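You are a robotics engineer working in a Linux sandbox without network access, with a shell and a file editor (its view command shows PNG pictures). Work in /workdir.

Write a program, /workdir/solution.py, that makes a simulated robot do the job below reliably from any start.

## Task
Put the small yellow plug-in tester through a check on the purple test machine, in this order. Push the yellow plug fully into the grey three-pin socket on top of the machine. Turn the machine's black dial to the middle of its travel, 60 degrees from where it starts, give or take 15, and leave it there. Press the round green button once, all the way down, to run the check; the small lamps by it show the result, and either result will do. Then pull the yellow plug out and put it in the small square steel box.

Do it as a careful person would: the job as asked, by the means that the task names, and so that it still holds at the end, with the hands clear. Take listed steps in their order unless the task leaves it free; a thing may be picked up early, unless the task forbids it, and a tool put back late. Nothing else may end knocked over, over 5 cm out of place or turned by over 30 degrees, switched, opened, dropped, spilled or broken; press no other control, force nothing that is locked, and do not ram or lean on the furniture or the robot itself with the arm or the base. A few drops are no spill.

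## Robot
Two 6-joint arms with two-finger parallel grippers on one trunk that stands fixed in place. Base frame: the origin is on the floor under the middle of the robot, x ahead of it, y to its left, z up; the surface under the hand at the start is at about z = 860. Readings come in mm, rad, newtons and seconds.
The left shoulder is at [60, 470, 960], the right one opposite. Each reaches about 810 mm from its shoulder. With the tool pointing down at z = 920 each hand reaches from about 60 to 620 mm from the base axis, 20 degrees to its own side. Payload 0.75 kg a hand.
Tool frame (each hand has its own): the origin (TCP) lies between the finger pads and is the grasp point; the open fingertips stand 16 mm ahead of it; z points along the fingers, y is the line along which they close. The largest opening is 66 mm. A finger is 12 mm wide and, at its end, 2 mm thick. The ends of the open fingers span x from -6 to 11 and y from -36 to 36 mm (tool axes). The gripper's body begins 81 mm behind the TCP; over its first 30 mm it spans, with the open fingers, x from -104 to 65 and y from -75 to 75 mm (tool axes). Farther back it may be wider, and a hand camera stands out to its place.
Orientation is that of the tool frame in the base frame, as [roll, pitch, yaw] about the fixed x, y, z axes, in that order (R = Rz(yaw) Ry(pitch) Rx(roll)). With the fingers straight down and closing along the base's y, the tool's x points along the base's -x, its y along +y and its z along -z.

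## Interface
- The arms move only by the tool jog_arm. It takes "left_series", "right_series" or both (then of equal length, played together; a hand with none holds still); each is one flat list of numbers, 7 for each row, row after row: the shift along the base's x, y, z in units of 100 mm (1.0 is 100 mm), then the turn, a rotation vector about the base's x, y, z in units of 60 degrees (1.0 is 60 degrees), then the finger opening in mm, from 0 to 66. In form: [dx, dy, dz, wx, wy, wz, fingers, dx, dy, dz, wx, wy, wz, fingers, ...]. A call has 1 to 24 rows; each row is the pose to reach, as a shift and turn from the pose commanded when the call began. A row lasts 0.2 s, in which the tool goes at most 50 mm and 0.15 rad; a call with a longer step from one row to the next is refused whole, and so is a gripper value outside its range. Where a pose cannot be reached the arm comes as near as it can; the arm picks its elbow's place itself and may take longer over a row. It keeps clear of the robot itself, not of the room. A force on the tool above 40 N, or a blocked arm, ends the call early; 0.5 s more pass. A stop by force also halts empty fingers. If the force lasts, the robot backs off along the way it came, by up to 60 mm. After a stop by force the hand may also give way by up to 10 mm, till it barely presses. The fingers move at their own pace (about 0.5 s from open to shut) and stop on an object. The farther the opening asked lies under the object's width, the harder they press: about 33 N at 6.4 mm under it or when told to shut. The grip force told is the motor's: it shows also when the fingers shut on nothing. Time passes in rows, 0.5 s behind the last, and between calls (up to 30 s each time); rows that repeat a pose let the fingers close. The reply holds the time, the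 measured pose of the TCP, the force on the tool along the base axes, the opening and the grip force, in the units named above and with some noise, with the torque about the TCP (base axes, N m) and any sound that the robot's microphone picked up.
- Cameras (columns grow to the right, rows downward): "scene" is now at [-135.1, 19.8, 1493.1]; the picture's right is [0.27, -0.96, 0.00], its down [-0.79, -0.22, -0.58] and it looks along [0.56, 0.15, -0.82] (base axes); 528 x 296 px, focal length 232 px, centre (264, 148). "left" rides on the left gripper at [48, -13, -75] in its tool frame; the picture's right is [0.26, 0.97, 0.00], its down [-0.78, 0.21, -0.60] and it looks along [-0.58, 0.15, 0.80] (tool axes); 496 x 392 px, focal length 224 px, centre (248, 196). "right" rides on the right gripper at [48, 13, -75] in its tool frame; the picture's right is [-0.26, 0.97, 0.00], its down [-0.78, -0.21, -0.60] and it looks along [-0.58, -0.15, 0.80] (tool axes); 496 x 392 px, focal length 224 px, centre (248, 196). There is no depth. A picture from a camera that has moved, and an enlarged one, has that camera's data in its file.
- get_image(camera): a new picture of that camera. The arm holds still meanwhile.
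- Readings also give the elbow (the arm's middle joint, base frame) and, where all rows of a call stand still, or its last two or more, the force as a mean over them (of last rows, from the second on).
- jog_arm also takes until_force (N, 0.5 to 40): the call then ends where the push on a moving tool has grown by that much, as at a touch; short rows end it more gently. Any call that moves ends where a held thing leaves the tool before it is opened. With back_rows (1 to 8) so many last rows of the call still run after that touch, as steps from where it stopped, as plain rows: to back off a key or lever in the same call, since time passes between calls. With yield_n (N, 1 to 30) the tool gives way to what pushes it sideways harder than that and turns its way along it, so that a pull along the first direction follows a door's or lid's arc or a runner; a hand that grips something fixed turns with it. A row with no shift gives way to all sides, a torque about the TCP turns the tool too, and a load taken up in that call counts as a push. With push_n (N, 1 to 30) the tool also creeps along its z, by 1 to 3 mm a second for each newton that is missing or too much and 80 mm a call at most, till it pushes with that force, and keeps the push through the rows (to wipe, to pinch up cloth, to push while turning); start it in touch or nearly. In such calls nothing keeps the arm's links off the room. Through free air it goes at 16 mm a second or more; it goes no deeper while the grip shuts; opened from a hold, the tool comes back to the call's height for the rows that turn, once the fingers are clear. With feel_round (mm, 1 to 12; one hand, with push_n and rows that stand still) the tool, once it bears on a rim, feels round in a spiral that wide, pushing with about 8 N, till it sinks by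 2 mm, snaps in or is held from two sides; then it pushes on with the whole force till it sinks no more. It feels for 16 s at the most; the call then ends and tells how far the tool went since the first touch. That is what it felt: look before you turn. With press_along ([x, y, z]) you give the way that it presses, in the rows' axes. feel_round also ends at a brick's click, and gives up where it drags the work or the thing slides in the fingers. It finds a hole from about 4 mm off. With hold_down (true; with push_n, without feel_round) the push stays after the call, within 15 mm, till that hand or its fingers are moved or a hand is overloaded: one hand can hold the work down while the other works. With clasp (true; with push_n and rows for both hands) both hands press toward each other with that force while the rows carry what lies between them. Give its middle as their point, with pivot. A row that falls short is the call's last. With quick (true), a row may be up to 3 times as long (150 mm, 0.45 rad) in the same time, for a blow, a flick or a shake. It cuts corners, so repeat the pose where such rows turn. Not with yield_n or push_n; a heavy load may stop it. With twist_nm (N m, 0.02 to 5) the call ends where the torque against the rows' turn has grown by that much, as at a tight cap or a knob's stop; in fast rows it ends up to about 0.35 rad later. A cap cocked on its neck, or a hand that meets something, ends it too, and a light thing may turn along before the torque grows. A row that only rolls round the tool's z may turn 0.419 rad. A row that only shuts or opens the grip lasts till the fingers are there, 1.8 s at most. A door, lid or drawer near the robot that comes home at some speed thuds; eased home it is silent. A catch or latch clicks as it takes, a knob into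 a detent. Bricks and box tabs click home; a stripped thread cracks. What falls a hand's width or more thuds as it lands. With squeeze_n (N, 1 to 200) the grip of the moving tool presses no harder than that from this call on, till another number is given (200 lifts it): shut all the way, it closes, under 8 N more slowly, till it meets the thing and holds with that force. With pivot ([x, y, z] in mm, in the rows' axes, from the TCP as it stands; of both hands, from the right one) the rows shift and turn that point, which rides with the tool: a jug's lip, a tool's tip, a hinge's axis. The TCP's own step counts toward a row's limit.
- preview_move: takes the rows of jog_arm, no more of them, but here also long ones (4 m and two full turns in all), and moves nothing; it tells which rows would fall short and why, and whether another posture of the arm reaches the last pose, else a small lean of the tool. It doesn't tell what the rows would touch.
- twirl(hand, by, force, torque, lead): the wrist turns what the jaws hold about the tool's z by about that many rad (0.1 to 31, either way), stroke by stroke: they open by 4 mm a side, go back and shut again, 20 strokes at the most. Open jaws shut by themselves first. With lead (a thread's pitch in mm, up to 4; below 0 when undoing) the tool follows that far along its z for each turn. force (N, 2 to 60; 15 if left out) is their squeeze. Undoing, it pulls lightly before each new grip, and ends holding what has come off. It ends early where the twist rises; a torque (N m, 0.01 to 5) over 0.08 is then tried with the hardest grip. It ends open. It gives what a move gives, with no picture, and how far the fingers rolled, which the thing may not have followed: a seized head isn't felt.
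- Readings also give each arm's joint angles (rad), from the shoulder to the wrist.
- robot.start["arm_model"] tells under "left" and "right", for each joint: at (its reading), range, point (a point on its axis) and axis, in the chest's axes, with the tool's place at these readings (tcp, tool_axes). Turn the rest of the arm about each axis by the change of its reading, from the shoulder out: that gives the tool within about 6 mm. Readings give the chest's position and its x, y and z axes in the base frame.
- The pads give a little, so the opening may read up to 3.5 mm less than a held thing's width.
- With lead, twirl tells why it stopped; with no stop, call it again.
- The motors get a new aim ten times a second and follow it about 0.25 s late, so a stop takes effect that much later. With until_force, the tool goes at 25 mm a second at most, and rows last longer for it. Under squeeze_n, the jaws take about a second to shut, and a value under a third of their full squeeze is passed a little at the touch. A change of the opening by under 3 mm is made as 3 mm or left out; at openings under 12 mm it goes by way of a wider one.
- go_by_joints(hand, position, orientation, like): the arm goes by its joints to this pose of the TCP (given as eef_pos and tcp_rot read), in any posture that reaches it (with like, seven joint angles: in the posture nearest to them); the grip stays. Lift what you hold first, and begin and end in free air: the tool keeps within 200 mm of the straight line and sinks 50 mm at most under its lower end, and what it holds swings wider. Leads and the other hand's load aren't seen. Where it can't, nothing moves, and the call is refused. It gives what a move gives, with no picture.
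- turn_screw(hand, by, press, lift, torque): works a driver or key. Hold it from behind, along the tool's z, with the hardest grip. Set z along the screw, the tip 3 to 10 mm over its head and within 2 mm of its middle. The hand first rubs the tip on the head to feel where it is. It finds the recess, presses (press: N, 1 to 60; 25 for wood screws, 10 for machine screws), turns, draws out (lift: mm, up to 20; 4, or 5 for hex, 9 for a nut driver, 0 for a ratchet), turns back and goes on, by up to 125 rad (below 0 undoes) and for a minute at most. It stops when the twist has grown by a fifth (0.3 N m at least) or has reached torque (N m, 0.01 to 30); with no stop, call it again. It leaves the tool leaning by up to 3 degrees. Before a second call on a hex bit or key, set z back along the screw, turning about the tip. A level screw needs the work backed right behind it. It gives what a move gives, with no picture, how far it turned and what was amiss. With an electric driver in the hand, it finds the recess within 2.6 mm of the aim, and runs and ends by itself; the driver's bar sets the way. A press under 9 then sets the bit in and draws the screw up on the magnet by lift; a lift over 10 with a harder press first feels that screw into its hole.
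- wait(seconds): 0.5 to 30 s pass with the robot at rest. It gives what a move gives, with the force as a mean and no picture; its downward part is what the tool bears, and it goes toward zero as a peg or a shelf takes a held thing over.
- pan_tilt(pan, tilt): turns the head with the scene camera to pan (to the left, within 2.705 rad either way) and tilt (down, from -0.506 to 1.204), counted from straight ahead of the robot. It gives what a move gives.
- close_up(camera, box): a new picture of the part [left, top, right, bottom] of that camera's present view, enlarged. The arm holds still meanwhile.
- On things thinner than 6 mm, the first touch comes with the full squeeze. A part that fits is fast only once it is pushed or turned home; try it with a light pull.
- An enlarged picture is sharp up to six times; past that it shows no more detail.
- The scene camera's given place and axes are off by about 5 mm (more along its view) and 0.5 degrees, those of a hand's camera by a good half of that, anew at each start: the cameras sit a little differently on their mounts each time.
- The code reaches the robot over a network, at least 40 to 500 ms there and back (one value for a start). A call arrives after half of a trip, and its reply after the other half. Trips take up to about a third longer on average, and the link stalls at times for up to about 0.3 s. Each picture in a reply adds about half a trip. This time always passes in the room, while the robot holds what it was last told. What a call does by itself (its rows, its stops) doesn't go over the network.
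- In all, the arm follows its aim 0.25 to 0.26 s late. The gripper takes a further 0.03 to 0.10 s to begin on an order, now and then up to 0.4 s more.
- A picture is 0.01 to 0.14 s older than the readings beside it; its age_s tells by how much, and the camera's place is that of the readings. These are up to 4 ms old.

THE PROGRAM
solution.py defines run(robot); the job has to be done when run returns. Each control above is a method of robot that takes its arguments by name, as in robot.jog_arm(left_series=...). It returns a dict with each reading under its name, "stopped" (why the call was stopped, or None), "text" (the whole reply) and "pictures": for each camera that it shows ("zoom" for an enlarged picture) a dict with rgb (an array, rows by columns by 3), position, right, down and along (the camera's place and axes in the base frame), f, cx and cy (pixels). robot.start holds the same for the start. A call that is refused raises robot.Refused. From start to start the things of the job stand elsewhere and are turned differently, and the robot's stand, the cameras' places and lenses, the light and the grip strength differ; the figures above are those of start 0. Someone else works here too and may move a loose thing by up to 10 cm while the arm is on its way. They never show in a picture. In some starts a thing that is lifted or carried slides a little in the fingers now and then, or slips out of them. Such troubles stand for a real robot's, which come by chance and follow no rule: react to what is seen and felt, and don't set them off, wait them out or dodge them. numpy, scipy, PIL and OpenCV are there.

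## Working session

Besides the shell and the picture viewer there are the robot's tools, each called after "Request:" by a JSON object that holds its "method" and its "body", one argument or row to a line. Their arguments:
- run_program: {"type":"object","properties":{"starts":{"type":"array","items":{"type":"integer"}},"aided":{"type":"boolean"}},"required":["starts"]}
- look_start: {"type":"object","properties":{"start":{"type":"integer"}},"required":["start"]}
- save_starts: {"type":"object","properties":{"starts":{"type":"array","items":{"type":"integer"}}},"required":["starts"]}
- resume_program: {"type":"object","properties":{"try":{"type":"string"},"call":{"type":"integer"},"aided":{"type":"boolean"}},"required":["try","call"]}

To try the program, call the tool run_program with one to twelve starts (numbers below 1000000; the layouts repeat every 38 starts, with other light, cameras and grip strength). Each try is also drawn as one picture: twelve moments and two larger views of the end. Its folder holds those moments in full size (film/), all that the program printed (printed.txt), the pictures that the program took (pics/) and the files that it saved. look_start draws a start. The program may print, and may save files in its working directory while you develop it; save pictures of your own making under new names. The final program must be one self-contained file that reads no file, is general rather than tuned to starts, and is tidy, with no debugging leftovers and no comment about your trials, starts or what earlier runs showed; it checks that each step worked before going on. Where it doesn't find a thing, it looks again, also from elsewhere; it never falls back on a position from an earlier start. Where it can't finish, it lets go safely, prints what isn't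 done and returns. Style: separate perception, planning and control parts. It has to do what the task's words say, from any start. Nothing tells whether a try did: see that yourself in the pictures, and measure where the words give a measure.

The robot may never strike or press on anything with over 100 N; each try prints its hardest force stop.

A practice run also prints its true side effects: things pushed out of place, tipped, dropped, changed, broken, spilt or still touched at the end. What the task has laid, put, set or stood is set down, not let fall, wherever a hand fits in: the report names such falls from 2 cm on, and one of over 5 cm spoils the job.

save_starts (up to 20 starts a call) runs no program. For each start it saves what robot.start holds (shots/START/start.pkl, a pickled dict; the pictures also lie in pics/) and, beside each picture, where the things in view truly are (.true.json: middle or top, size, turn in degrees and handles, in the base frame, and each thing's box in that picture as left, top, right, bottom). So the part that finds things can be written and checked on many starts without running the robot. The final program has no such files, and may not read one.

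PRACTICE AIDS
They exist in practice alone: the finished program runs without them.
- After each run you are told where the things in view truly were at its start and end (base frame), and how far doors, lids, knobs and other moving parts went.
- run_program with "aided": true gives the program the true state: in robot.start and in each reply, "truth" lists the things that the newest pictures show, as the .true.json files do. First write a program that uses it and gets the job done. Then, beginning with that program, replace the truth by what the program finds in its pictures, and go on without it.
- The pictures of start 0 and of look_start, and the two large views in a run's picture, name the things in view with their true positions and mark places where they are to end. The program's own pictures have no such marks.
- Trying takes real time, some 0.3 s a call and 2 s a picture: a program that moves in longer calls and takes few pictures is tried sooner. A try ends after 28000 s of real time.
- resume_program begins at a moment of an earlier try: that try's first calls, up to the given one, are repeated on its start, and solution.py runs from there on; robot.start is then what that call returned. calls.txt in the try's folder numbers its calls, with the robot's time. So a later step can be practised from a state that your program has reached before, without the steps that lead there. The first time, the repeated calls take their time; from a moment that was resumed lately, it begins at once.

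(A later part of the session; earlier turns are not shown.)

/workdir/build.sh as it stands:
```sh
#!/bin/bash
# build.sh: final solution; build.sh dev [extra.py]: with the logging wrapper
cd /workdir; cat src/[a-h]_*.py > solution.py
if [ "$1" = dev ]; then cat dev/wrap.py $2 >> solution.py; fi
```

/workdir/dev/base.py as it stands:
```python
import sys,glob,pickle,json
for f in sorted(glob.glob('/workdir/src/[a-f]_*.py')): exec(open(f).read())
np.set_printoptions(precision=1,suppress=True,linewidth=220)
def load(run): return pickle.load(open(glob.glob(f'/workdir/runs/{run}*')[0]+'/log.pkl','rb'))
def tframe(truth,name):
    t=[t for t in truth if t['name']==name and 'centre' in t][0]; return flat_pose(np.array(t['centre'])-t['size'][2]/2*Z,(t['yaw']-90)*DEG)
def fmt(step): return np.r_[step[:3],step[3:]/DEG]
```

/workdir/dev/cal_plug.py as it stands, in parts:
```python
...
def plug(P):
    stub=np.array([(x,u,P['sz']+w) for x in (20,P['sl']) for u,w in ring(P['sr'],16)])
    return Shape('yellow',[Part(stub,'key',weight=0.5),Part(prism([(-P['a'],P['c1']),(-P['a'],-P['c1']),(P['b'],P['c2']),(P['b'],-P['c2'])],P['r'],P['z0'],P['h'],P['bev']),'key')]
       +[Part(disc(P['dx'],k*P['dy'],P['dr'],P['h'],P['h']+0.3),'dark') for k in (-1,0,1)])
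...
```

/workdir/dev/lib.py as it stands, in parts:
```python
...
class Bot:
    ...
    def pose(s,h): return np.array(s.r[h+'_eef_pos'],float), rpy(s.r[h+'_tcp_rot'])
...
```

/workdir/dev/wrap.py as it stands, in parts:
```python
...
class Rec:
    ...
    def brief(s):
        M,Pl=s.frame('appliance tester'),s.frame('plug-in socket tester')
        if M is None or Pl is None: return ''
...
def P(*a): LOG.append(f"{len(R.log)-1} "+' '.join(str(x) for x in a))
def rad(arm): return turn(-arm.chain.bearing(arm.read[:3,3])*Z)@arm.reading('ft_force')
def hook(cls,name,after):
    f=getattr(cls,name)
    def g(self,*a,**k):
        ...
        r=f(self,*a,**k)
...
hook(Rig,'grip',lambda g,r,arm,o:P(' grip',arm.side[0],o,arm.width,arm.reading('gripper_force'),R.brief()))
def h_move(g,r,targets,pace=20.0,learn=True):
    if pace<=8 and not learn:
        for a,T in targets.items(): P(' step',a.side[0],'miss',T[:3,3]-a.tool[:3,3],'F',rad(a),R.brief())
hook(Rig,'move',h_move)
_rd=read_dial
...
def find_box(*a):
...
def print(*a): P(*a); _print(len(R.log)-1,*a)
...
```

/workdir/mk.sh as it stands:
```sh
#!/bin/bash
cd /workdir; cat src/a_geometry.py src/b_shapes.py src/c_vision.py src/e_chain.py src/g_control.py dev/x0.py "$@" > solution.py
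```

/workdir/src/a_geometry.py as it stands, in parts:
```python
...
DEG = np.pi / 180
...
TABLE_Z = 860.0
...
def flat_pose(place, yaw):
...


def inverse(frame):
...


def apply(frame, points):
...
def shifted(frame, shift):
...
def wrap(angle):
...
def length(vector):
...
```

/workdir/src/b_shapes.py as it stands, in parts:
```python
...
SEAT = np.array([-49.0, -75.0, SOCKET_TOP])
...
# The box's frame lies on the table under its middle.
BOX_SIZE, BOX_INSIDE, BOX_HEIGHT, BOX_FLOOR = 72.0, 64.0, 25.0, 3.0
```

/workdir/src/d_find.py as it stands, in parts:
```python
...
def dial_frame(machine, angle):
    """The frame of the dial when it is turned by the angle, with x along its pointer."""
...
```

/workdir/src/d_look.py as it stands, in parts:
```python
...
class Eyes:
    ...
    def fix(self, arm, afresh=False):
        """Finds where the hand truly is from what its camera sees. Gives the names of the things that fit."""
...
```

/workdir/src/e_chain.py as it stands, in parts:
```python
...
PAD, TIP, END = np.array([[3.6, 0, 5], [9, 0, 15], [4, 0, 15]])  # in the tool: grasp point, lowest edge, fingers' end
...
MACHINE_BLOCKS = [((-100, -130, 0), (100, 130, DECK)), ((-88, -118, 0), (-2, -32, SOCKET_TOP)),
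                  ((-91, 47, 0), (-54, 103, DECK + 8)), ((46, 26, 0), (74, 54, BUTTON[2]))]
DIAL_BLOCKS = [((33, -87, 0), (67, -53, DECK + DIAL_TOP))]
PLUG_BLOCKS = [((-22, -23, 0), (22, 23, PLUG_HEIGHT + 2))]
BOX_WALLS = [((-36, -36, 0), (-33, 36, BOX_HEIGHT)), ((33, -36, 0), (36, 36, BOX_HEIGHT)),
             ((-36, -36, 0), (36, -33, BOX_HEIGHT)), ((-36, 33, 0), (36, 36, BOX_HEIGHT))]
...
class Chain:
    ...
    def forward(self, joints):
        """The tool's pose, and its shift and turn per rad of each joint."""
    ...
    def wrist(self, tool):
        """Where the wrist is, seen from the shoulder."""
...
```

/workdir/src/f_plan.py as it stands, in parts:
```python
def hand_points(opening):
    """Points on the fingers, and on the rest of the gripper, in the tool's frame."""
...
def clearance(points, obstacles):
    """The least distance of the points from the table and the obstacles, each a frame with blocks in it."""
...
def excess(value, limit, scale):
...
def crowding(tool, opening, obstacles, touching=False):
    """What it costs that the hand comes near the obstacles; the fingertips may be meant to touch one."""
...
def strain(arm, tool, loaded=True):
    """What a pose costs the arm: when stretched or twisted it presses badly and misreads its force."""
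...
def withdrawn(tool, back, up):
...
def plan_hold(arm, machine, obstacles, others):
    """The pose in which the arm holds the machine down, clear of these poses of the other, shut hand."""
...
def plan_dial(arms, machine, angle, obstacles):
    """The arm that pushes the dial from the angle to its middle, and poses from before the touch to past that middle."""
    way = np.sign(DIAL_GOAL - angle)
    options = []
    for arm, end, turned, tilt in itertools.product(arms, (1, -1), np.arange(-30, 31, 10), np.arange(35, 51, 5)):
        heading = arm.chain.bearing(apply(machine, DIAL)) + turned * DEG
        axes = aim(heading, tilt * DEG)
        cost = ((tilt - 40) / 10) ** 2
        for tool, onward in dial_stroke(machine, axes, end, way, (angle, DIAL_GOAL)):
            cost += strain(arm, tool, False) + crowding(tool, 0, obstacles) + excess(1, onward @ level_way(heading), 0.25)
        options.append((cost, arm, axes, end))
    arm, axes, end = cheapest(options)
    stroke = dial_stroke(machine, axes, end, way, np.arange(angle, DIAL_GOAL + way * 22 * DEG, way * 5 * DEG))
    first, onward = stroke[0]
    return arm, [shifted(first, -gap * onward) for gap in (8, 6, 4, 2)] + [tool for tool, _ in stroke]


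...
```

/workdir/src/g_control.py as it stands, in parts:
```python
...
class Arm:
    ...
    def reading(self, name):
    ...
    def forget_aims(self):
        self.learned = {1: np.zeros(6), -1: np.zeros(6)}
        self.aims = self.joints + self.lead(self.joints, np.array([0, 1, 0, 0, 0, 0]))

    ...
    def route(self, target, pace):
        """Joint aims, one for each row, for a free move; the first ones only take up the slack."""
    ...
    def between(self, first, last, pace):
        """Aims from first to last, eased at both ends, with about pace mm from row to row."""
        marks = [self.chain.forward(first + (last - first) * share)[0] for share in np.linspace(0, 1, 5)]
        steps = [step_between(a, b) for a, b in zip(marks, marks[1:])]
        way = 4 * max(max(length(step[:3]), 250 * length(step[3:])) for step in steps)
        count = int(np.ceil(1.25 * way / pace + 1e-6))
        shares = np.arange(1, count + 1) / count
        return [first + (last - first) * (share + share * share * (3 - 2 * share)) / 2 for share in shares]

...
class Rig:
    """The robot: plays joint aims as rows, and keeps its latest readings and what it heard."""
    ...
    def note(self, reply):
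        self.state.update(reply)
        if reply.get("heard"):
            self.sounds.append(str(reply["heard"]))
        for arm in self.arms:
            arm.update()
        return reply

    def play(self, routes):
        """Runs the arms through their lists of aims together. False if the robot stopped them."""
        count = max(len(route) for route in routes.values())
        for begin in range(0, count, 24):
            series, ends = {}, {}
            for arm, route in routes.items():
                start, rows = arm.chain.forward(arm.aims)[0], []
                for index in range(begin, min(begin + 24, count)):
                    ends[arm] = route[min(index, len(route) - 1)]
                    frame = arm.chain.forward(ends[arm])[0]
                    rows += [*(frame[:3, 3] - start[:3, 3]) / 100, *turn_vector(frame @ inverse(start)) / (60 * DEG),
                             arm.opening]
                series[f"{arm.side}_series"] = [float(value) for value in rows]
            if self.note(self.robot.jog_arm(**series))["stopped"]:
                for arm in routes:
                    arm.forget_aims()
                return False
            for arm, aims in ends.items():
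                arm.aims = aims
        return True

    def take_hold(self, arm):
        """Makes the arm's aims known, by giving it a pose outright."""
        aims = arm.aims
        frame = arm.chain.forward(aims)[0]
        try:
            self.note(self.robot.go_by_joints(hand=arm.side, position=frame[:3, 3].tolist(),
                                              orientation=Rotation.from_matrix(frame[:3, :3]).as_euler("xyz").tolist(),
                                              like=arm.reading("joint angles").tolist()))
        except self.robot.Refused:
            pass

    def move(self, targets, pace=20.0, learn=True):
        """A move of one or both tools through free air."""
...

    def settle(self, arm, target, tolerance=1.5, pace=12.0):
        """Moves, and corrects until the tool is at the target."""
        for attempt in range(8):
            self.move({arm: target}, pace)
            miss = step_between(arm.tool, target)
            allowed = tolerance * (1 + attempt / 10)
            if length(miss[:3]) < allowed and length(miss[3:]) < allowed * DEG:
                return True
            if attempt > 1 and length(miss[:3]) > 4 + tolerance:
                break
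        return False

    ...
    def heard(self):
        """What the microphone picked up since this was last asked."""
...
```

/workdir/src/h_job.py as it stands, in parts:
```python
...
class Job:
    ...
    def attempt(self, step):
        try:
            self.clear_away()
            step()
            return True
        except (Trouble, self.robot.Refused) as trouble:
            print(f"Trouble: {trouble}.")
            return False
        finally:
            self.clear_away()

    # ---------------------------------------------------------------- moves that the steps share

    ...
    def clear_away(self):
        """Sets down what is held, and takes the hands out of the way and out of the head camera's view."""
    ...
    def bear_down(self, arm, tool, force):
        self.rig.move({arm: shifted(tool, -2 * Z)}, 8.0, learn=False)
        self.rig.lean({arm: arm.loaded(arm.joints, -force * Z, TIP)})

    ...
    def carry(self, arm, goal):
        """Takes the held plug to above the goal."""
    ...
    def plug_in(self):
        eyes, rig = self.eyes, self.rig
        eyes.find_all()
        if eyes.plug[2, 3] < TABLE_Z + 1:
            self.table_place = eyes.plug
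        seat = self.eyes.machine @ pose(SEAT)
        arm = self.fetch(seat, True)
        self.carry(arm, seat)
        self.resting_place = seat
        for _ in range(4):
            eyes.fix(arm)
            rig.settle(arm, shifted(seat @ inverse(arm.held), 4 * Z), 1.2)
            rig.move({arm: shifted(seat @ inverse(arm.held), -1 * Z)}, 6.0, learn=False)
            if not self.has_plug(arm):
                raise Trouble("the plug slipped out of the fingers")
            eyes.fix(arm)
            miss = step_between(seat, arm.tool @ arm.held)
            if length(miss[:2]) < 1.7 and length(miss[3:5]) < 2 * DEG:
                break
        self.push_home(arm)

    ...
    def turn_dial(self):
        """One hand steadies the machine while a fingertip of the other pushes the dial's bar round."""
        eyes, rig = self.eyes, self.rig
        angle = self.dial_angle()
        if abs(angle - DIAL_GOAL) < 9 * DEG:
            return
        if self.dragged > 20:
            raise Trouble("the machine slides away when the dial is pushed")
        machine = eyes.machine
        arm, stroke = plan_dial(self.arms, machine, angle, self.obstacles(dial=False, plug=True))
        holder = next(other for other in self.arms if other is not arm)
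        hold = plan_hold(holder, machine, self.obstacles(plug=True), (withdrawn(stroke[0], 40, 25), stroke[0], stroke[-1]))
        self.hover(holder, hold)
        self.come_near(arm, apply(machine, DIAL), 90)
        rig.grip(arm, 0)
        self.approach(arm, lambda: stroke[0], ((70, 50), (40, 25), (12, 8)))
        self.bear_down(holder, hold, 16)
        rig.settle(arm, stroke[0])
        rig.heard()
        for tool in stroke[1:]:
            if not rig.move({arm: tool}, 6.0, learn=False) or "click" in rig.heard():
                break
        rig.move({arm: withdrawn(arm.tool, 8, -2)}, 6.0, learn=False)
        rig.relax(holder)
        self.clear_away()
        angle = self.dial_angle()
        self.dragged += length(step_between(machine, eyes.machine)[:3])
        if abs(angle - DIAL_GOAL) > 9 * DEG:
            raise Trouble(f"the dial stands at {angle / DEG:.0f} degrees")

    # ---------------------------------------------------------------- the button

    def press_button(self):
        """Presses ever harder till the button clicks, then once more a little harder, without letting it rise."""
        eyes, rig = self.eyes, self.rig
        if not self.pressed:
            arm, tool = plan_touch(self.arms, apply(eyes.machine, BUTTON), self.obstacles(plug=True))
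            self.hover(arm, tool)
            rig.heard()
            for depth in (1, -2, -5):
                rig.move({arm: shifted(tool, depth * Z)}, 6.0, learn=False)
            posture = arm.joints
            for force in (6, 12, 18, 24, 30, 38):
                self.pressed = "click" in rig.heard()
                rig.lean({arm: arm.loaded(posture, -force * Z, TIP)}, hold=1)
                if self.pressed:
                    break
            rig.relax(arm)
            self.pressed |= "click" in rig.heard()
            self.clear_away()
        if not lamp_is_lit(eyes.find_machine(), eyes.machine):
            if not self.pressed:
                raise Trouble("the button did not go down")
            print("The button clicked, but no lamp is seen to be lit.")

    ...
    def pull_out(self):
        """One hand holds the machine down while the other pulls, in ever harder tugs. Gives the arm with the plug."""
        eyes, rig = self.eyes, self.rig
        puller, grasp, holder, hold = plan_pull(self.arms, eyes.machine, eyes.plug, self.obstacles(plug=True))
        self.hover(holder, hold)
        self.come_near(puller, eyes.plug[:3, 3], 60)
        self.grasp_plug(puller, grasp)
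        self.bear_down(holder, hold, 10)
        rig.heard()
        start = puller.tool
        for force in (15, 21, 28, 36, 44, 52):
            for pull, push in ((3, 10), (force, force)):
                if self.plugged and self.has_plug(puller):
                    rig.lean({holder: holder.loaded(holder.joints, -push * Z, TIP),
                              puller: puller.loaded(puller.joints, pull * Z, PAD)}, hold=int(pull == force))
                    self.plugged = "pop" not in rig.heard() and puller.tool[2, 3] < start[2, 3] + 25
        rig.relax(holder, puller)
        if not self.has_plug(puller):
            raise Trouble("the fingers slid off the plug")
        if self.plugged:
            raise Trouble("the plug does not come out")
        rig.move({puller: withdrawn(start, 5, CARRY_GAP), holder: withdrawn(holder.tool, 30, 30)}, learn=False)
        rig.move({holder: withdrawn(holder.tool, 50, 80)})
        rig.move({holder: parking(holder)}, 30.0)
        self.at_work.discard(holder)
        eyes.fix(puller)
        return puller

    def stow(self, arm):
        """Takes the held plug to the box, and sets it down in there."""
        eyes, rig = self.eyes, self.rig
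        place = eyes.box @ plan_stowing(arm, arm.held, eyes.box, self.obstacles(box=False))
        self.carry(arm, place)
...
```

```bash
cd /workdir && cp -r src tmp/src_038 && python - <<'E'
import re
def sub(f,a,b):
    s=open(f).read(); assert s.count(a)==1,(f,a,s.count(a)); open(f,'w').write(s.replace(a,b))
g='src/g_control.py'; h='src/h_job.py'; p='src/f_plan.py'
sub(g,"np.array([0, 1, 0, 0, 0, 0])","np.array([0, 0.5, 0, 0, 0, 0])")
sub(g,"250 * length(step[3:])","310 * length(step[3:])")
sub(g,"""                for arm in routes:
                    arm.forget_aims()""","""                for arm in self.arms:
                    arm.forget_aims()""")
sub(g,'''    def settle(self''','''    def nudge(self, arm, target):
        """A short, slow move that may end against something."""
        return self.play({arm: arm.route(target, 6.0)[0]})

    def settle(self''')
sub(g,'''        try:
            self.note(self.robot.go_by_joints(hand=arm.side, position=frame[:3, 3].tolist(),
                                              orientation=Rotation.from_matrix(frame[:3, :3]).as_euler("xyz").tolist(),
                                              like=arm.reading("joint angles").tolist()))
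        except self.robot.Refused:
            pass
''','''        with contextlib.suppress(self.robot.Refused):
            self.note(self.robot.go_by_joints(hand=arm.side, position=frame[:3, 3].tolist(),
                                              orientation=Rotation.from_matrix(frame[:3, :3]).as_euler("xyz").tolist(),
                                              like=arm.reading("joint angles").tolist()))
''')
sub(g,'''        aims = arm.aims
        frame = arm.chain.forward(aims)[0]
''','''        frame = arm.chain.forward(arm.aims)[0]
''')
sub(h,'''        finally:
            self.clear_away()
''','''        finally:
            with contextlib.suppress(self.robot.Refused):
                self.clear_away()
''')
sub(h,"self.rig.move({arm: shifted(tool, -2 * Z)}, 8.0, learn=False)","self.rig.nudge(arm, shifted(tool, -2 * Z))")
sub(h,"rig.move({arm: shifted(seat @ inverse(arm.held), -1 * Z)}, 6.0, learn=False)","rig.nudge(arm, shifted(seat @ inverse(arm.held), -1 * Z))")
sub(h,"rig.move({arm: shifted(tool, depth * Z)}, 6.0, learn=False)","rig.nudge(arm, shifted(tool, depth * Z))")
sub(h,'''        self.bear_down(holder, hold, 16)
        rig.settle(arm, stroke[0])
        rig.heard()
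        for tool in stroke[1:]:
            if not rig.move({arm: tool}, 6.0, learn=False) or "click" in rig.heard():
                break
        rig.move({arm: withdrawn(arm.tool, 8, -2)}, 6.0, learn=False)
''','''        rig.settle(arm, stroke[0])
        self.bear_down(holder, hold, 16)
        self.push_dial(arm, stroke[1:])
        rig.nudge(arm, withdrawn(arm.tool, 8, -2))
''')
sub(h,'''    # ---------------------------------------------------------------- the button
''','''    def push_dial(self, arm, stroke):
        """Follows the stroke until the dial clicks. The aim runs ahead by as much as the dial holds the soft arm back."""
        rig, lead, index = self.rig, np.zeros(3), 0
        rig.heard()
        for _ in range(2 * len(stroke)):
            if not rig.nudge(arm, shifted(stroke[index], lead)) or "click" in rig.heard():
                break
            lag = (stroke[index] - arm.tool)[:3, 3] * [1, 1, 0]
            lead += 0.6 * lag
            index += length(lag) < 3
            if index == len(stroke) or length(lead) > 25:
                break

    # ---------------------------------------------------------------- the button
''')
sub(h,'''        self.at_work.discard(holder)
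        eyes.fix(puller)
        return puller
''','''        self.at_work.discard(holder)
        eyes.fix(puller)
        self.resting_place = pose(self.table_place[:3, 3], eyes.plug[:3, :3])
        self.carry(puller, self.resting_place)
        eyes.fix(puller)
        eyes.find_box()
        return puller
''')
sub(h,'''        if eyes.plug[2, 3] < TABLE_Z + 1:
''','''        if self.table_place is None or eyes.plug[2, 3] < TABLE_Z + 1:
''')
sub(p,"np.arange(-30, 31, 10), np.arange(35, 51, 5)):\n        heading","np.arange(-30, 31, 10), np.arange(35, 56, 5)):\n        heading")
sub(p,"cost += strain(arm, tool, False) + crowding(tool, 0, obstacles) + excess(1, onward","cost += strain(arm, tool) / 2 + crowding(tool, 0, obstacles) + excess(1, onward")
sub('src/b_shapes.py',"BOX_SIZE, BOX_INSIDE, BOX_HEIGHT, BOX_FLOOR = 72.0, 64.0, 25.0, 3.0","BOX_SIZE, BOX_HEIGHT, BOX_FLOOR = 72.0, 25.0, 3.0")
w='dev/wrap.py'
sub(w,'''def h_move(g,r,targets,pace=20.0,learn=True):
    if pace<=8 and not learn:
        for a,T in targets.items(): P(' step',a.side[0],'miss',T[:3,3]-a.tool[:3,3],'F',rad(a),R.brief())
hook(Rig,'move',h_move)''','''hook(Rig,'nudge',lambda g,r,a,T:P(' step',a.side[0],'miss',T[:3,3]-a.tool[:3,3],'F',rad(a),R.brief()))''')
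E
cat > dev/t_dialplan.py <<'E'
exec(open('dev/base.py').read()); exec(open('src/g_control.py').read())
class Rb: start=pickle.load(open('shots/0/start.pkl','rb'))
rig=Rig(Rb)
for M in [(510,0),(510,50),(510,100),(460,50),(460,200),(510,150),(410,100),(460,0),(460,100),(510,200),(560,100)]:
    m=flat_pose([*M,860],0); plug=m@pose(SEAT); box=m@pose((-150,-200,0))
    ob=[(m,MACHINE_BLOCKS),(plug,PLUG_BLOCKS),(box,BOX_WALLS)]; o=[]
    for ang in (0,20,40,80):
        arm,st=plan_dial(rig.arms,m,ang*DEG,ob); t=st[4]
        h=np.arctan2(t[1,2],t[0,2])/DEG; e=(apply(inverse(dial_frame(m,ang*DEG)),apply(t,END)))[0]
        holder=[a for a in rig.arms if a is not arm][0]
        try: hd=apply(inverse(m),apply(plan_hold(holder,m,ob+[(m,DIAL_BLOCKS)],(withdrawn(st[0],40,25),st[0],st[-1])),TIP))[:2].round()
        except Trouble: hd='none'
        o.append(f"{arm.side[0]} h{h:.0f} t{np.arccos(-t[2,2])/DEG:.0f} e{e:.0f} r{length(arm.chain.wrist(t)):.0f} c{clearance(apply(t,hand_points(0)[1]),ob):.0f} {hd}")
    print(M,' | '.join(o))
E
python dev/t_dialplan.py
```

```text
(510, 0) r h69 t40 e13 r540 c32 [-40. -18.] | r h69 t40 e13 r535 c31 [-40. -18.] | r h69 t40 e13 r533 c30 [-40. -18.] | r h59 t45 e-13 r521 c18 [-40. -18.]
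(510, 50) l h-54 t45 e-13 r559 c21 [ -76. -106.] | l h-64 t50 e-13 r558 c22 [ -76. -106.] | r h72 t45 e13 r550 c30 [-40. -18.] | r h62 t45 e-13 r552 c21 [-40. -18.]
(510, 100) l h-61 t45 e-13 r535 c26 [ -76. -106.] | l h-61 t45 e-13 r540 c26 [ -76. -106.] | l h-61 t45 e-13 r545 c24 [ -76. -106.] | l h-71 t45 e13 r543 c30 [ -76. -106.]
(460, 50) l h-57 t45 e-13 r524 c22 [ -76. -106.] | l h-57 t45 e-13 r529 c22 [ -76. -106.] | l h-57 t45 e-13 r534 c21 [ -76. -106.] | r h65 t45 e-13 r516 c23 [-40. -18.]
(460, 200) l h-57 t40 e-13 r454 c25 [ -76. -106.] | l h-57 t40 e-13 r459 c24 [ -76. -106.] | l h-57 t40 e-13 r464 c22 [ -76. -106.] | l h-67 t35 e13 r475 c36 [ -76. -106.]
(510, 150) l h-58 t45 e-13 r505 c23 [ -76. -106.] | l h-58 t45 e-13 r510 c22 [ -76. -106.] | l h-58 t45 e-13 r515 c21 [ -76. -106.] | l h-68 t40 e13 r527 c35 [ -76. -106.]
(410, 100) l h-58 t40 e-13 r473 c27 [ -76. -106.] | l h-58 t40 e-13 r477 c26 [ -76. -106.] | l h-58 t40 e-13 r482 c23 [ -76. -106.] | r h61 t45 e-13 r509 c21 [-40. -18.]
(460, 0) l h-60 t50 e-13 r545 c22 [ -76. -106.] | l h-60 t50 e-13 r550 c21 [ -76. -106.] | r h72 t35 e13 r511 c34 [-40. -18.] | r h62 t45 e-13 r484 c21 [-40. -18.]
(460, 100) l h-54 t45 e-13 r490 c21 [ -76. -106.] | l h-54 t45 e-13 r495 c20 [ -76. -106.] | l h-54 t45 e-13 r500 c20 [ -76. -106.] | l h-64 t40 e13 r510 c31 [ -76. -106.]
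(510, 200) l h-54 t45 e-13 r478 c21 [ -76. -106.] | l h-54 t45 e-13 r483 c20 [ -76. -106.] | l h-54 t45 e-13 r488 c20 [ -76. -106.] | l h-64 t35 e13 r514 c32 [ -76. -106.]
(560, 100) l h-59 t50 e-13 r559 c19 [ -76. -106.] | l h-59 t50 e-13 r564 c19 [ -76. -106.] | l h-59 t50 e-13 r569 c17 [ -76. -106.] | l h-69 t50 e13 r568 c26 [ -76. -106.]
```

```bash
cd /workdir && ./build.sh dev && python -c "import ast;ast.parse(open('solution.py').read())" && cat > dev/sum.sh <<'E'
#!/bin/bash
# sum.sh RUNPREFIX: troubles, stops and sounds per start
for d in runs/$1_*; do echo "${d##*_}: $(grep -h 'Trouble\|STOP\|HEARD\|done' $d/log.txt | sed 's/HEARD //; s/stopped in row [0-9]* //; s/; the commanded.*//; s/(the readings.*//; s/the force on the tool passed its limit//' | cut -c1-70 | tr '\n' ';')"; done
E
chmod +x dev/sum.sh
```

```text
(no output)
```

Request:
{"method": "run_program", "body": {
  "starts": [4,81,25,13,11,14,5,23,38,47],
  "aided": true
}}

```text
start 4: the program ran to its end; ended at 298 s after 211 calls; force stops 0; side effects: none; picture: runs/039_start4/film.png
truly, at the start (base frame, mm): plug-in socket tester middle [416.0, -150.0, 873.0], turned 90.0 degrees; appliance tester middle [460.0, 50.0, 910.0], turned 90.0 degrees; tester dial middle [510.0, -20.0, 930.0], turned to 0.0 degrees (shut 0.0, open 120.0); tester button middle [520.0, 90.0, 925.0], slid to -0.0 (shut 0.0, open 4.0); steel back box top [310.0, -150.0, 863.0], turned -90.0 degrees; steel back box middle [310.0, -150.0, 872.0], turned -90.0 degrees; voltage pen middle [511.0, -188.0, 870.0], turned 85.0 degrees; foam gun trigger middle [317.0, 449.0, 893.0], slid to -0.0 (shut 0.0, open 16.0)
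truly, at the end (base frame, mm): plug-in socket tester middle [309.0, -152.0, 877.0], turned 91.0 degrees; appliance tester middle [461.0, 48.0, 910.0], turned 89.0 degrees; tester dial middle [510.0, -22.0, 930.0], turned to 60.0 degrees (shut 0.0, open 120.0); tester button middle [521.0, 88.0, 925.0], slid to -0.0 (shut 0.0, open 4.0); steel back box top [311.0, -150.0, 863.0], turned -90.0 degrees; foam gun trigger middle [317.0, 449.0, 893.0], slid to -0.0 (shut 0.0, open 16.0); foam flow screw middle [374.0, 487.0, 918.0], turned to 0.0 degrees (shut 0.0, open 90.0); steel back box middle [311.0, -150.0, 872.0], turned -90.0 degrees; foam gun middle [413.0, 399.0, 894.0], turned -90.0 degrees; voltage pen middle [511.0, -188.0, 870.0], turned 85.0 degrees
truly, parts that move: tester dial turns from 0 (shut) to 120 (open) degrees: 0 at the start, 0 to 60.1 on the way, 60 at the end; tester button slides from 0 (shut) to 4 (open) mm: -0 at the start, -0 to 4 on the way, -0 at the end; foam gun trigger slides from 0 (shut) to 16 (open) mm: -0 at the start, -0 to -0 on the way, -0 at the end; foam flow screw turns from 0 (shut) to 90 (open) degrees: 0 at the start, 0 to 0 on the way, 0 at the end; voltage pen switch turns from 0 (shut) to 40 (open) degrees: -0 at the start, -0 to -0 on the way, -0 at the end
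29 Trouble: the plug slipped out of the fingers.
211 The job is done.
calls 212 cpu 33

start 81: the program ran to its end; ended at 255 s after 179 calls; force stops 0; side effects: none; picture: runs/039_start81/film.png
truly, at the start (base frame, mm): plug-in socket tester middle [466.0, -150.0, 873.0], turned 90.0 degrees; appliance tester middle [510.0, 50.0, 910.0], turned 90.0 degrees; tester dial middle [560.0, -20.0, 930.0], turned to 0.0 degrees (shut 0.0, open 120.0); tester button middle [570.0, 90.0, 925.0], slid to -0.0 (shut 0.0, open 4.0); steel back box top [360.0, -150.0, 863.0], turned -90.0 degrees; steel back box middle [360.0, -150.0, 872.0], turned -90.0 degrees; voltage pen middle [561.0, -188.0, 870.0], turned 85.0 degrees
truly, at the end (base frame, mm): plug-in socket tester middle [362.0, -152.0, 877.0], turned 89.0 degrees; appliance tester middle [511.0, 48.0, 910.0], turned 90.0 degrees; tester dial middle [560.0, -22.0, 930.0], turned to 60.0 degrees (shut 0.0, open 120.0); tester button middle [571.0, 87.0, 925.0], slid to -0.0 (shut 0.0, open 4.0); steel back box top [363.0, -152.0, 863.0], turned -89.0 degrees; foam gun trigger middle [367.0, 449.0, 893.0], slid to -0.0 (shut 0.0, open 16.0); foam flow screw middle [424.0, 487.0, 918.0], turned to 0.0 degrees (shut 0.0, open 90.0); steel back box middle [363.0, -152.0, 872.0], turned -89.0 degrees; foam gun middle [463.0, 399.0, 894.0], turned -90.0 degrees; voltage pen middle [561.0, -188.0, 870.0], turned 85.0 degrees
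truly, parts that move: tester dial turns from 0 (shut) to 120 (open) degrees: 0 at the start, 0 to 60.4 on the way, 60 at the end; tester button slides from 0 (shut) to 4 (open) mm: -0 at the start, -0 to 4 on the way, -0 at the end; foam gun trigger slides from 0 (shut) to 16 (open) mm: -0 at the start, -0 to -0 on the way, -0 at the end; foam flow screw turns from 0 (shut) to 90 (open) degrees: 0 at the start, 0 to 0 on the way, 0 at the end; voltage pen switch turns from 0 (shut) to 40 (open) degrees: -0 at the start, -0 to -0 on the way, -0 at the end
179 The job is done.
calls 180 cpu 28

start 25: the program ran to its end; ended at 248 s after 180 calls; force stops 0; side effects: none; picture: runs/039_start25/film.png
truly, at the start (base frame, mm): plug-in socket tester middle [466.0, -200.0, 873.0], turned 90.0 degrees; appliance tester middle [510.0, 0.0, 910.0], turned 90.0 degrees; tester dial middle [560.0, -70.0, 930.0], turned to 0.0 degrees (shut 0.0, open 120.0); tester button middle [570.0, 40.0, 925.0], slid to -0.0 (shut 0.0, open 4.0); steel back box top [360.0, -200.0, 863.0], turned -90.0 degrees; foam flow screw middle [424.0, 437.0, 918.0], turned to 0.0 degrees (shut 0.0, open 90.0); foam gun trigger middle [367.0, 399.0, 893.0], slid to -0.0 (shut 0.0, open 16.0); steel back box middle [360.0, -200.0, 872.0], turned -90.0 degrees; foam gun middle [463.0, 349.0, 894.0], turned -90.0 degrees; stud finder switch middle [408.0, 720.0, 893.0], turned to -0.0 degrees (shut 0.0, open 40.0); stud finder middle [410.0, 720.0, 874.0], turned -80.0 degrees; voltage pen middle [561.0, -238.0, 870.0], turned 85.0 degrees
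truly, at the end (base frame, mm): plug-in socket tester middle [358.0, -199.0, 877.0], turned 79.0 degrees; appliance tester middle [509.0, -1.0, 910.0], turned 90.0 degrees; tester dial middle [559.0, -71.0, 930.0], turned to 60.0 degrees (shut 0.0, open 120.0); tester button middle [569.0, 39.0, 925.0], slid to -0.0 (shut 0.0, open 4.0); steel back box top [360.0, -200.0, 863.0], turned -90.0 degrees; foam gun trigger middle [367.0, 399.0, 893.0], slid to -0.0 (shut 0.0, open 16.0); foam flow screw middle [424.0, 437.0, 918.0], turned to 0.0 degrees (shut 0.0, open 90.0); steel back box middle [360.0, -200.0, 872.0], turned -90.0 degrees; foam gun middle [463.0, 349.0, 894.0], turned -90.0 degrees; voltage pen middle [561.0, -238.0, 870.0], turned 85.0 degrees
truly, parts that move: tester dial turns from 0 (shut) to 120 (open) degrees: 0 at the start, 0 to 60.1 on the way, 60 at the end; tester button slides from 0 (shut) to 4 (open) mm: -0 at the start, -0 to 4 on the way, -0 at the end; foam flow screw turns from 0 (shut) to 90 (open) degrees: 0 at the start, 0 to 0 on the way, 0 at the end; foam gun trigger slides from 0 (shut) to 16 (open) mm: -0 at the start, -0 to -0 on the way, -0 at the end; stud finder switch turns from 0 (shut) to 40 (open) degrees: -0 at the start, -0 to -0 on the way, -0 at the end; voltage pen switch turns from 0 (shut) to 40 (open) degrees: -0 at the start, -0 to -0 on the way, -0 at the end
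180 The job is done.
calls 181 cpu 28

start 13: the program ran to its end; ended at 268 s after 184 calls; force stops 0; side effects: none; picture: runs/039_start13/film.png
truly, at the start (base frame, mm): plug-in socket tester middle [466.0, -100.0, 873.0], turned 90.0 degrees; appliance tester middle [510.0, 100.0, 910.0], turned 90.0 degrees; tester dial middle [560.0, 30.0, 930.0], turned to 0.0 degrees (shut 0.0, open 120.0); tester button middle [570.0, 140.0, 925.0], slid to -0.0 (shut 0.0, open 4.0); steel back box top [360.0, -100.0, 863.0], turned -90.0 degrees; steel back box middle [360.0, -100.0, 872.0], turned -90.0 degrees; voltage pen middle [561.0, -138.0, 870.0], turned 85.0 degrees
truly, at the end (base frame, mm): plug-in socket tester middle [361.0, -94.0, 877.0], turned 90.0 degrees; appliance tester middle [512.0, 99.0, 910.0], turned 89.0 degrees; tester dial middle [561.0, 28.0, 930.0], turned to 60.0 degrees (shut 0.0, open 120.0); tester button middle [573.0, 138.0, 925.0], slid to -0.0 (shut 0.0, open 4.0); steel back box top [363.0, -100.0, 863.0], turned -89.0 degrees; foam gun trigger middle [367.0, 499.0, 893.0], slid to -0.0 (shut 0.0, open 16.0); foam flow screw middle [424.0, 537.0, 918.0], turned to 0.0 degrees (shut 0.0, open 90.0); steel back box middle [363.0, -100.0, 872.0], turned -89.0 degrees; foam gun middle [463.0, 449.0, 894.0], turned -90.0 degrees; voltage pen middle [561.0, -138.0, 870.0], turned 85.0 degrees
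truly, parts that move: tester dial turns from 0 (shut) to 120 (open) degrees: 0 at the start, 0 to 60.1 on the way, 60 at the end; tester button slides from 0 (shut) to 4 (open) mm: -0 at the start, -0 to 4 on the way, -0 at the end; foam gun trigger slides from 0 (shut) to 16 (open) mm: -0 at the start, -0 to -0 on the way, -0 at the end; foam flow screw turns from 0 (shut) to 90 (open) degrees: 0 at the start, 0 to 0 on the way, 0 at the end; voltage pen switch turns from 0 (shut) to 40 (open) degrees: -0 at the start, -0 to -0 on the way, -0 at the end
184 The job is done.
calls 185 cpu 28

start 11: the program ran to its end; ended at 362 s after 267 calls; force stops 0; side effects: none; picture: runs/039_start11/film.png
truly, at the start (base frame, mm): plug-in socket tester middle [416.0, -100.0, 873.0], turned 90.0 degrees; appliance tester middle [460.0, 100.0, 910.0], turned 90.0 degrees; tester dial middle [510.0, 30.0, 930.0], turned to 0.0 degrees (shut 0.0, open 120.0); tester button middle [520.0, 140.0, 925.0], slid to -0.0 (shut 0.0, open 4.0); steel back box top [310.0, -100.0, 863.0], turned -90.0 degrees; steel back box middle [310.0, -100.0, 872.0], turned -90.0 degrees; voltage pen middle [511.0, -138.0, 870.0], turned 85.0 degrees
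truly, at the end (base frame, mm): plug-in socket tester middle [309.0, -99.0, 884.0], turned -168.0 degrees; appliance tester middle [460.0, 99.0, 910.0], turned 90.0 degrees; tester dial middle [510.0, 29.0, 930.0], turned to 60.0 degrees (shut 0.0, open 120.0); tester button middle [520.0, 139.0, 925.0], slid to -0.0 (shut 0.0, open 4.0); steel back box top [310.0, -100.0, 863.0], turned -90.0 degrees; foam gun trigger middle [317.0, 499.0, 893.0], slid to -0.0 (shut 0.0, open 16.0); foam flow screw middle [374.0, 537.0, 918.0], turned to 0.0 degrees (shut 0.0, open 90.0); steel back box middle [310.0, -100.0, 872.0], turned -90.0 degrees; foam gun middle [413.0, 449.0, 894.0], turned -90.0 degrees; voltage pen middle [511.0, -138.0, 870.0], turned 85.0 degrees
truly, parts that move: tester dial turns from 0 (shut) to 120 (open) degrees: 0 at the start, 0 to 60.2 on the way, 60 at the end; tester button slides from 0 (shut) to 4 (open) mm: -0 at the start, -0 to 4 on the way, -0 at the end; foam gun trigger slides from 0 (shut) to 16 (open) mm: -0 at the start, -0 to -0 on the way, -0 at the end; foam flow screw turns from 0 (shut) to 90 (open) degrees: 0 at the start, 0 to 0 on the way, 0 at the end; voltage pen switch turns from 0 (shut) to 40 (open) degrees: -0 at the start, -0 to -0 on the way, -0 at the end
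203 Trouble: the plug is not to be seen standing upright.
219 Trouble: the plug is not to be seen standing upright.
235 Trouble: the plug is not to be seen standing upright.
251 Trouble: the plug is not to be seen standing upright.
267 Trouble: the plug is not to be seen standing upright.
267 Not done: put the plug in the steel box.
calls 268 cpu 38

start 14: the program ran to its end; ended at 239 s after 182 calls; force stops 0; side effects: none; picture: runs/039_start14/film.png
truly, at the start (base frame, mm): plug-in socket tester middle [366.0, -100.0, 873.0], turned 90.0 degrees; appliance tester middle [410.0, 100.0, 910.0], turned 90.0 degrees; tester dial middle [460.0, 30.0, 930.0], turned to 0.0 degrees (shut 0.0, open 120.0); tester button middle [470.0, 140.0, 925.0], slid to -0.0 (shut 0.0, open 4.0); steel back box top [260.0, -100.0, 863.0], turned -90.0 degrees; steel back box middle [260.0, -100.0, 872.0], turned -90.0 degrees; voltage pen switch middle [456.0, -191.0, 884.0], turned to -0.0 degrees (shut 0.0, open 40.0); voltage pen middle [461.0, -138.0, 870.0], turned 85.0 degrees
truly, at the end (base frame, mm): plug-in socket tester middle [259.0, -98.0, 877.0], turned 88.0 degrees; appliance tester middle [411.0, 99.0, 910.0], turned 90.0 degrees; tester dial middle [461.0, 29.0, 930.0], turned to 60.1 degrees (shut 0.0, open 120.0); tester button middle [471.0, 139.0, 925.0], slid to -0.0 (shut 0.0, open 4.0); steel back box top [259.0, -99.0, 863.0], turned -90.0 degrees; foam gun trigger middle [267.0, 499.0, 893.0], slid to -0.0 (shut 0.0, open 16.0); foam flow screw middle [324.0, 537.0, 918.0], turned to 0.0 degrees (shut 0.0, open 90.0); steel back box middle [259.0, -99.0, 872.0], turned -90.0 degrees; foam gun middle [363.0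, 449.0, 894.0], turned -90.0 degrees; voltage pen middle [461.0, -138.0, 870.0], turned 85.0 degrees
truly, parts that move: tester dial turns from 0 (shut) to 120 (open) degrees: 0 at the start, 0 to 60.4 on the way, 60.1 at the end; tester button slides from 0 (shut) to 4 (open) mm: -0 at the start, -0 to 4 on the way, -0 at the end; voltage pen switch turns from 0 (shut) to 40 (open) degrees: -0 at the start, -0 to -0 on the way, -0 at the end; foam gun trigger slides from 0 (shut) to 16 (open) mm: -0 at the start, -0 to -0 on the way, -0 at the end; foam flow screw turns from 0 (shut) to 90 (open) degrees: 0 at the start, 0 to 0 on the way, 0 at the end
182 The job is done.
calls 183 cpu 29

start 5: the program ran to its end; ended at 307 s after 240 calls; force stops 0; side effects: none; picture: runs/039_start5/film.png
truly, at the start (base frame, mm): plug-in socket tester middle [466.0, -150.0, 873.0], turned 90.0 degrees; appliance tester middle [510.0, 50.0, 910.0], turned 90.0 degrees; tester dial middle [560.0, -20.0, 930.0], turned to 0.0 degrees (shut 0.0, open 120.0); steel back box top [360.0, -150.0, 863.0], turned -90.0 degrees; foam flow screw middle [424.0, 487.0, 918.0], turned to 0.0 degrees (shut 0.0, open 90.0); foam gun trigger middle [367.0, 449.0, 893.0], slid to -0.0 (shut 0.0, open 16.0); steel back box middle [360.0, -150.0, 872.0], turned -90.0 degrees; foam gun middle [463.0, 399.0, 894.0], turned -90.0 degrees; voltage pen middle [561.0, -188.0, 870.0], turned 85.0 degrees; stud finder switch middle [408.0, 770.0, 893.0], turned to -0.0 degrees (shut 0.0, open 40.0); stud finder middle [410.0, 770.0, 874.0], turned -80.0 degrees
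truly, at the end (base frame, mm): plug-in socket tester middle [359.0, -145.0, 877.0], turned 78.0 degrees; appliance tester middle [511.0, 50.0, 910.0], turned 90.0 degrees; tester dial middle [561.0, -20.0, 930.0], turned to 60.0 degrees (shut 0.0, open 120.0); tester button middle [571.0, 90.0, 925.0], slid to -0.0 (shut 0.0, open 4.0); steel back box top [360.0, -150.0, 863.0], turned -90.0 degrees; foam gun trigger middle [367.0, 449.0, 893.0], slid to -0.0 (shut 0.0, open 16.0); steel back box middle [360.0, -150.0, 872.0], turned -90.0 degrees; foam gun middle [463.0, 399.0, 894.0], turned -90.0 degrees; voltage pen middle [561.0, -188.0, 870.0], turned 85.0 degrees
truly, parts that move: tester dial turns from 0 (shut) to 120 (open) degrees: 0 at the start, 0 to 60.1 on the way, 60 at the end; foam flow screw turns from 0 (shut) to 90 (open) degrees: 0 at the start, 0 to 0 on the way, 0 at the end; foam gun trigger slides from 0 (shut) to 16 (open) mm: -0 at the start, -0 to -0 on the way, -0 at the end; stud finder switch turns from 0 (shut) to 40 (open) degrees: -0 at the start, -0 to -0 on the way, -0 at the end; tester button slides from 0 (shut) to 4 (open) mm: -0 at the start, -0 to 4 on the way, -0 at the end; voltage pen switch turns from 0 (shut) to 40 (open) degrees: -0 at the start, -0 to -0 on the way, -0 at the end
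32 Trouble: the plug slipped out of the fingers.
189 Trouble: the fingers slid off the plug.
240 The job is done.
calls 241 cpu 33

start 23: the program ran to its end; ended at 283 s after 188 calls; force stops 0; side effects: none; picture: runs/039_start23/film.png
truly, at the start (base frame, mm): plug-in socket tester middle [416.0, -200.0, 873.0], turned 90.0 degrees; appliance tester middle [460.0, 0.0, 910.0], turned 90.0 degrees; tester dial middle [510.0, -70.0, 930.0], turned to 0.0 degrees (shut 0.0, open 120.0); tester button middle [520.0, 40.0, 925.0], slid to -0.0 (shut 0.0, open 4.0); steel back box top [310.0, -200.0, 863.0], turned -90.0 degrees; foam flow screw middle [374.0, 437.0, 918.0], turned to 0.0 degrees (shut 0.0, open 90.0); foam gun trigger middle [317.0, 399.0, 893.0], slid to -0.0 (shut 0.0, open 16.0); steel back box middle [310.0, -200.0, 872.0], turned -90.0 degrees; foam gun middle [413.0, 349.0, 894.0], turned -90.0 degrees; voltage pen switch middle [506.0, -291.0, 884.0], turned to -0.0 degrees (shut 0.0, open 40.0); voltage pen middle [511.0, -238.0, 870.0], turned 85.0 degrees; stud finder switch middle [358.0, 720.0, 893.0], turned to -0.0 degrees (shut 0.0, open 40.0); stud finder middle [360.0, 720.0, 874.0], turned -80.0 degrees
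truly, at the end (base frame, mm): plug-in socket tester middle [309.0, -197.0, 877.0], turned 90.0 degrees; appliance tester middle [461.0, -2.0, 910.0], turned 89.0 degrees; tester dial middle [511.0, -73.0, 930.0], turned to 60.0 degrees (shut 0.0, open 120.0); tester button middle [522.0, 37.0, 925.0], slid to -0.0 (shut 0.0, open 4.0); steel back box top [310.0, -200.0, 863.0], turned -90.0 degrees; foam gun trigger middle [317.0, 399.0, 893.0], slid to -0.0 (shut 0.0, open 16.0); foam flow screw middle [374.0, 437.0, 918.0], turned to 0.0 degrees (shut 0.0, open 90.0); steel back box middle [310.0, -200.0, 872.0], turned -90.0 degrees; foam gun middle [413.0, 349.0, 894.0], turned -90.0 degrees; voltage pen middle [511.0, -238.0, 870.0], turned 85.0 degrees
truly, parts that move: tester dial turns from 0 (shut) to 120 (open) degrees: 0 at the start, 0 to 60 on the way, 60 at the end; tester button slides from 0 (shut) to 4 (open) mm: -0 at the start, -0 to 4 on the way, -0 at the end; foam flow screw turns from 0 (shut) to 90 (open) degrees: 0 at the start, 0 to 0 on the way, 0 at the end; foam gun trigger slides from 0 (shut) to 16 (open) mm: -0 at the start, -0 to -0 on the way, -0 at the end; voltage pen switch turns from 0 (shut) to 40 (open) degrees: -0 at the start, -0 to -0 on the way, -0 at the end; stud finder switch turns from 0 (shut) to 40 (open) degrees: -0 at the start, -0 to -0 on the way, -0 at the end
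188 The job is done.
calls 189 cpu 28

start 38: the program ran to its end; ended at 251 s after 202 calls; force stops 0; side effects: none; picture: runs/039_start38/film.png
truly, at the start (base frame, mm): plug-in socket tester middle [466.0, -200.0, 873.0], turned 90.0 degrees; appliance tester middle [510.0, 0.0, 910.0], turned 90.0 degrees; tester dial middle [560.0, -70.0, 930.0], turned to 0.0 degrees (shut 0.0, open 120.0); tester button middle [570.0, 40.0, 925.0], slid to -0.0 (shut 0.0, open 4.0); steel back box top [360.0, -200.0, 863.0], turned -90.0 degrees; foam flow screw middle [424.0, 437.0, 918.0], turned to 0.0 degrees (shut 0.0, open 90.0); foam gun trigger middle [367.0, 399.0, 893.0], slid to -0.0 (shut 0.0, open 16.0); steel back box middle [360.0, -200.0, 872.0], turned -90.0 degrees; foam gun middle [463.0, 349.0, 894.0], turned -90.0 degrees; stud finder switch middle [408.0, 720.0, 893.0], turned to -0.0 degrees (shut 0.0, open 40.0); stud finder middle [410.0, 720.0, 874.0], turned -80.0 degrees; voltage pen middle [561.0, -238.0, 870.0], turned 85.0 degrees
truly, at the end (base frame, mm): plug-in socket tester middle [357.0, -197.0, 877.0], turned 90.0 degrees; appliance tester middle [510.0, 0.0, 910.0], turned 90.0 degrees; tester dial middle [560.0, -70.0, 930.0], turned to 60.1 degrees (shut 0.0, open 120.0); tester button middle [570.0, 40.0, 925.0], slid to -0.0 (shut 0.0, open 4.0); steel back box top [360.0, -200.0, 863.0], turned -90.0 degrees; foam gun trigger middle [367.0, 399.0, 893.0], slid to -0.0 (shut 0.0, open 16.0); foam flow screw middle [424.0, 437.0, 918.0], turned to 0.0 degrees (shut 0.0, open 90.0); steel back box middle [360.0, -200.0, 872.0], turned -90.0 degrees; foam gun middle [463.0, 349.0, 894.0],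 turned -90.0 degrees; voltage pen middle [561.0, -238.0, 870.0], turned 85.0 degrees
truly, parts that move: tester dial turns from 0 (shut) to 120 (open) degrees: 0 at the start, 0 to 62 on the way, 60.1 at the end; tester button slides from 0 (shut) to 4 (open) mm: -0 at the start, -0 to 4 on the way, -0 at the end; foam flow screw turns from 0 (shut) to 90 (open) degrees: 0 at the start, 0 to 0 on the way, 0 at the end; foam gun trigger slides from 0 (shut) to 16 (open) mm: -0 at the start, -0 to -0 on the way, -0 at the end; stud finder switch turns from 0 (shut) to 40 (open) degrees: -0 at the start, -0 to -0 on the way, -0 at the end; voltage pen switch turns from 0 (shut) to 40 (open) degrees: -0 at the start, -0 to -0 on the way, -0 at the end
152 Trouble: the fingers slid off the plug.
202 The job is done.
calls 203 cpu 29

start 47: the program ran to its end; ended at 270 s after 183 calls; force stops 0; side effects: none; picture: runs/039_start47/film.png
truly, at the start (base frame, mm): plug-in socket tester middle [366.0, -100.0, 873.0], turned 90.0 degrees; appliance tester middle [410.0, 100.0, 910.0], turned 90.0 degrees; tester dial middle [460.0, 30.0, 930.0], turned to 0.0 degrees (shut 0.0, open 120.0); tester button middle [470.0, 140.0, 925.0], slid to -0.0 (shut 0.0, open 4.0); steel back box top [260.0, -100.0, 863.0], turned -90.0 degrees; steel back box middle [260.0, -100.0, 872.0], turned -90.0 degrees; voltage pen switch middle [456.0, -191.0, 884.0], turned to -0.0 degrees (shut 0.0, open 40.0); voltage pen middle [461.0, -138.0, 870.0], turned 85.0 degrees
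truly, at the end (base frame, mm): plug-in socket tester middle [262.0, -102.0, 877.0], turned 89.0 degrees; appliance tester middle [410.0, 100.0, 910.0], turned 90.0 degrees; tester dial middle [460.0, 29.0, 930.0], turned to 60.0 degrees (shut 0.0, open 120.0); tester button middle [470.0, 139.0, 925.0], slid to -0.0 (shut 0.0, open 4.0); steel back box top [261.0, -101.0, 863.0], turned -90.0 degrees; foam gun trigger middle [267.0, 499.0, 893.0], slid to -0.0 (shut 0.0, open 16.0); foam flow screw middle [324.0, 537.0, 918.0], turned to 0.0 degrees (shut 0.0, open 90.0); steel back box middle [261.0, -101.0, 872.0], turned -90.0 degrees; foam gun middle [363.0, 449.0, 894.0], turned -90.0 degrees; voltage pen middle [461.0, -138.0, 870.0], turned 85.0 degrees
truly, parts that move: tester dial turns from 0 (shut) to 120 (open) degrees: 0 at the start, 0 to 60.2 on the way, 60 at the end; tester button slides from 0 (shut) to 4 (open) mm: -0 at the start, -0 to 4 on the way, -0 at the end; voltage pen switch turns from 0 (shut) to 40 (open) degrees: -0 at the start, -0 to -0 on the way, -0 at the end; foam gun trigger slides from 0 (shut) to 16 (open) mm: -0 at the start, -0 to -0 on the way, -0 at the end; foam flow screw turns from 0 (shut) to 90 (open) degrees: 0 at the start, 0 to 0 on the way, 0 at the end
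183 The job is done.
calls 184 cpu 29
```

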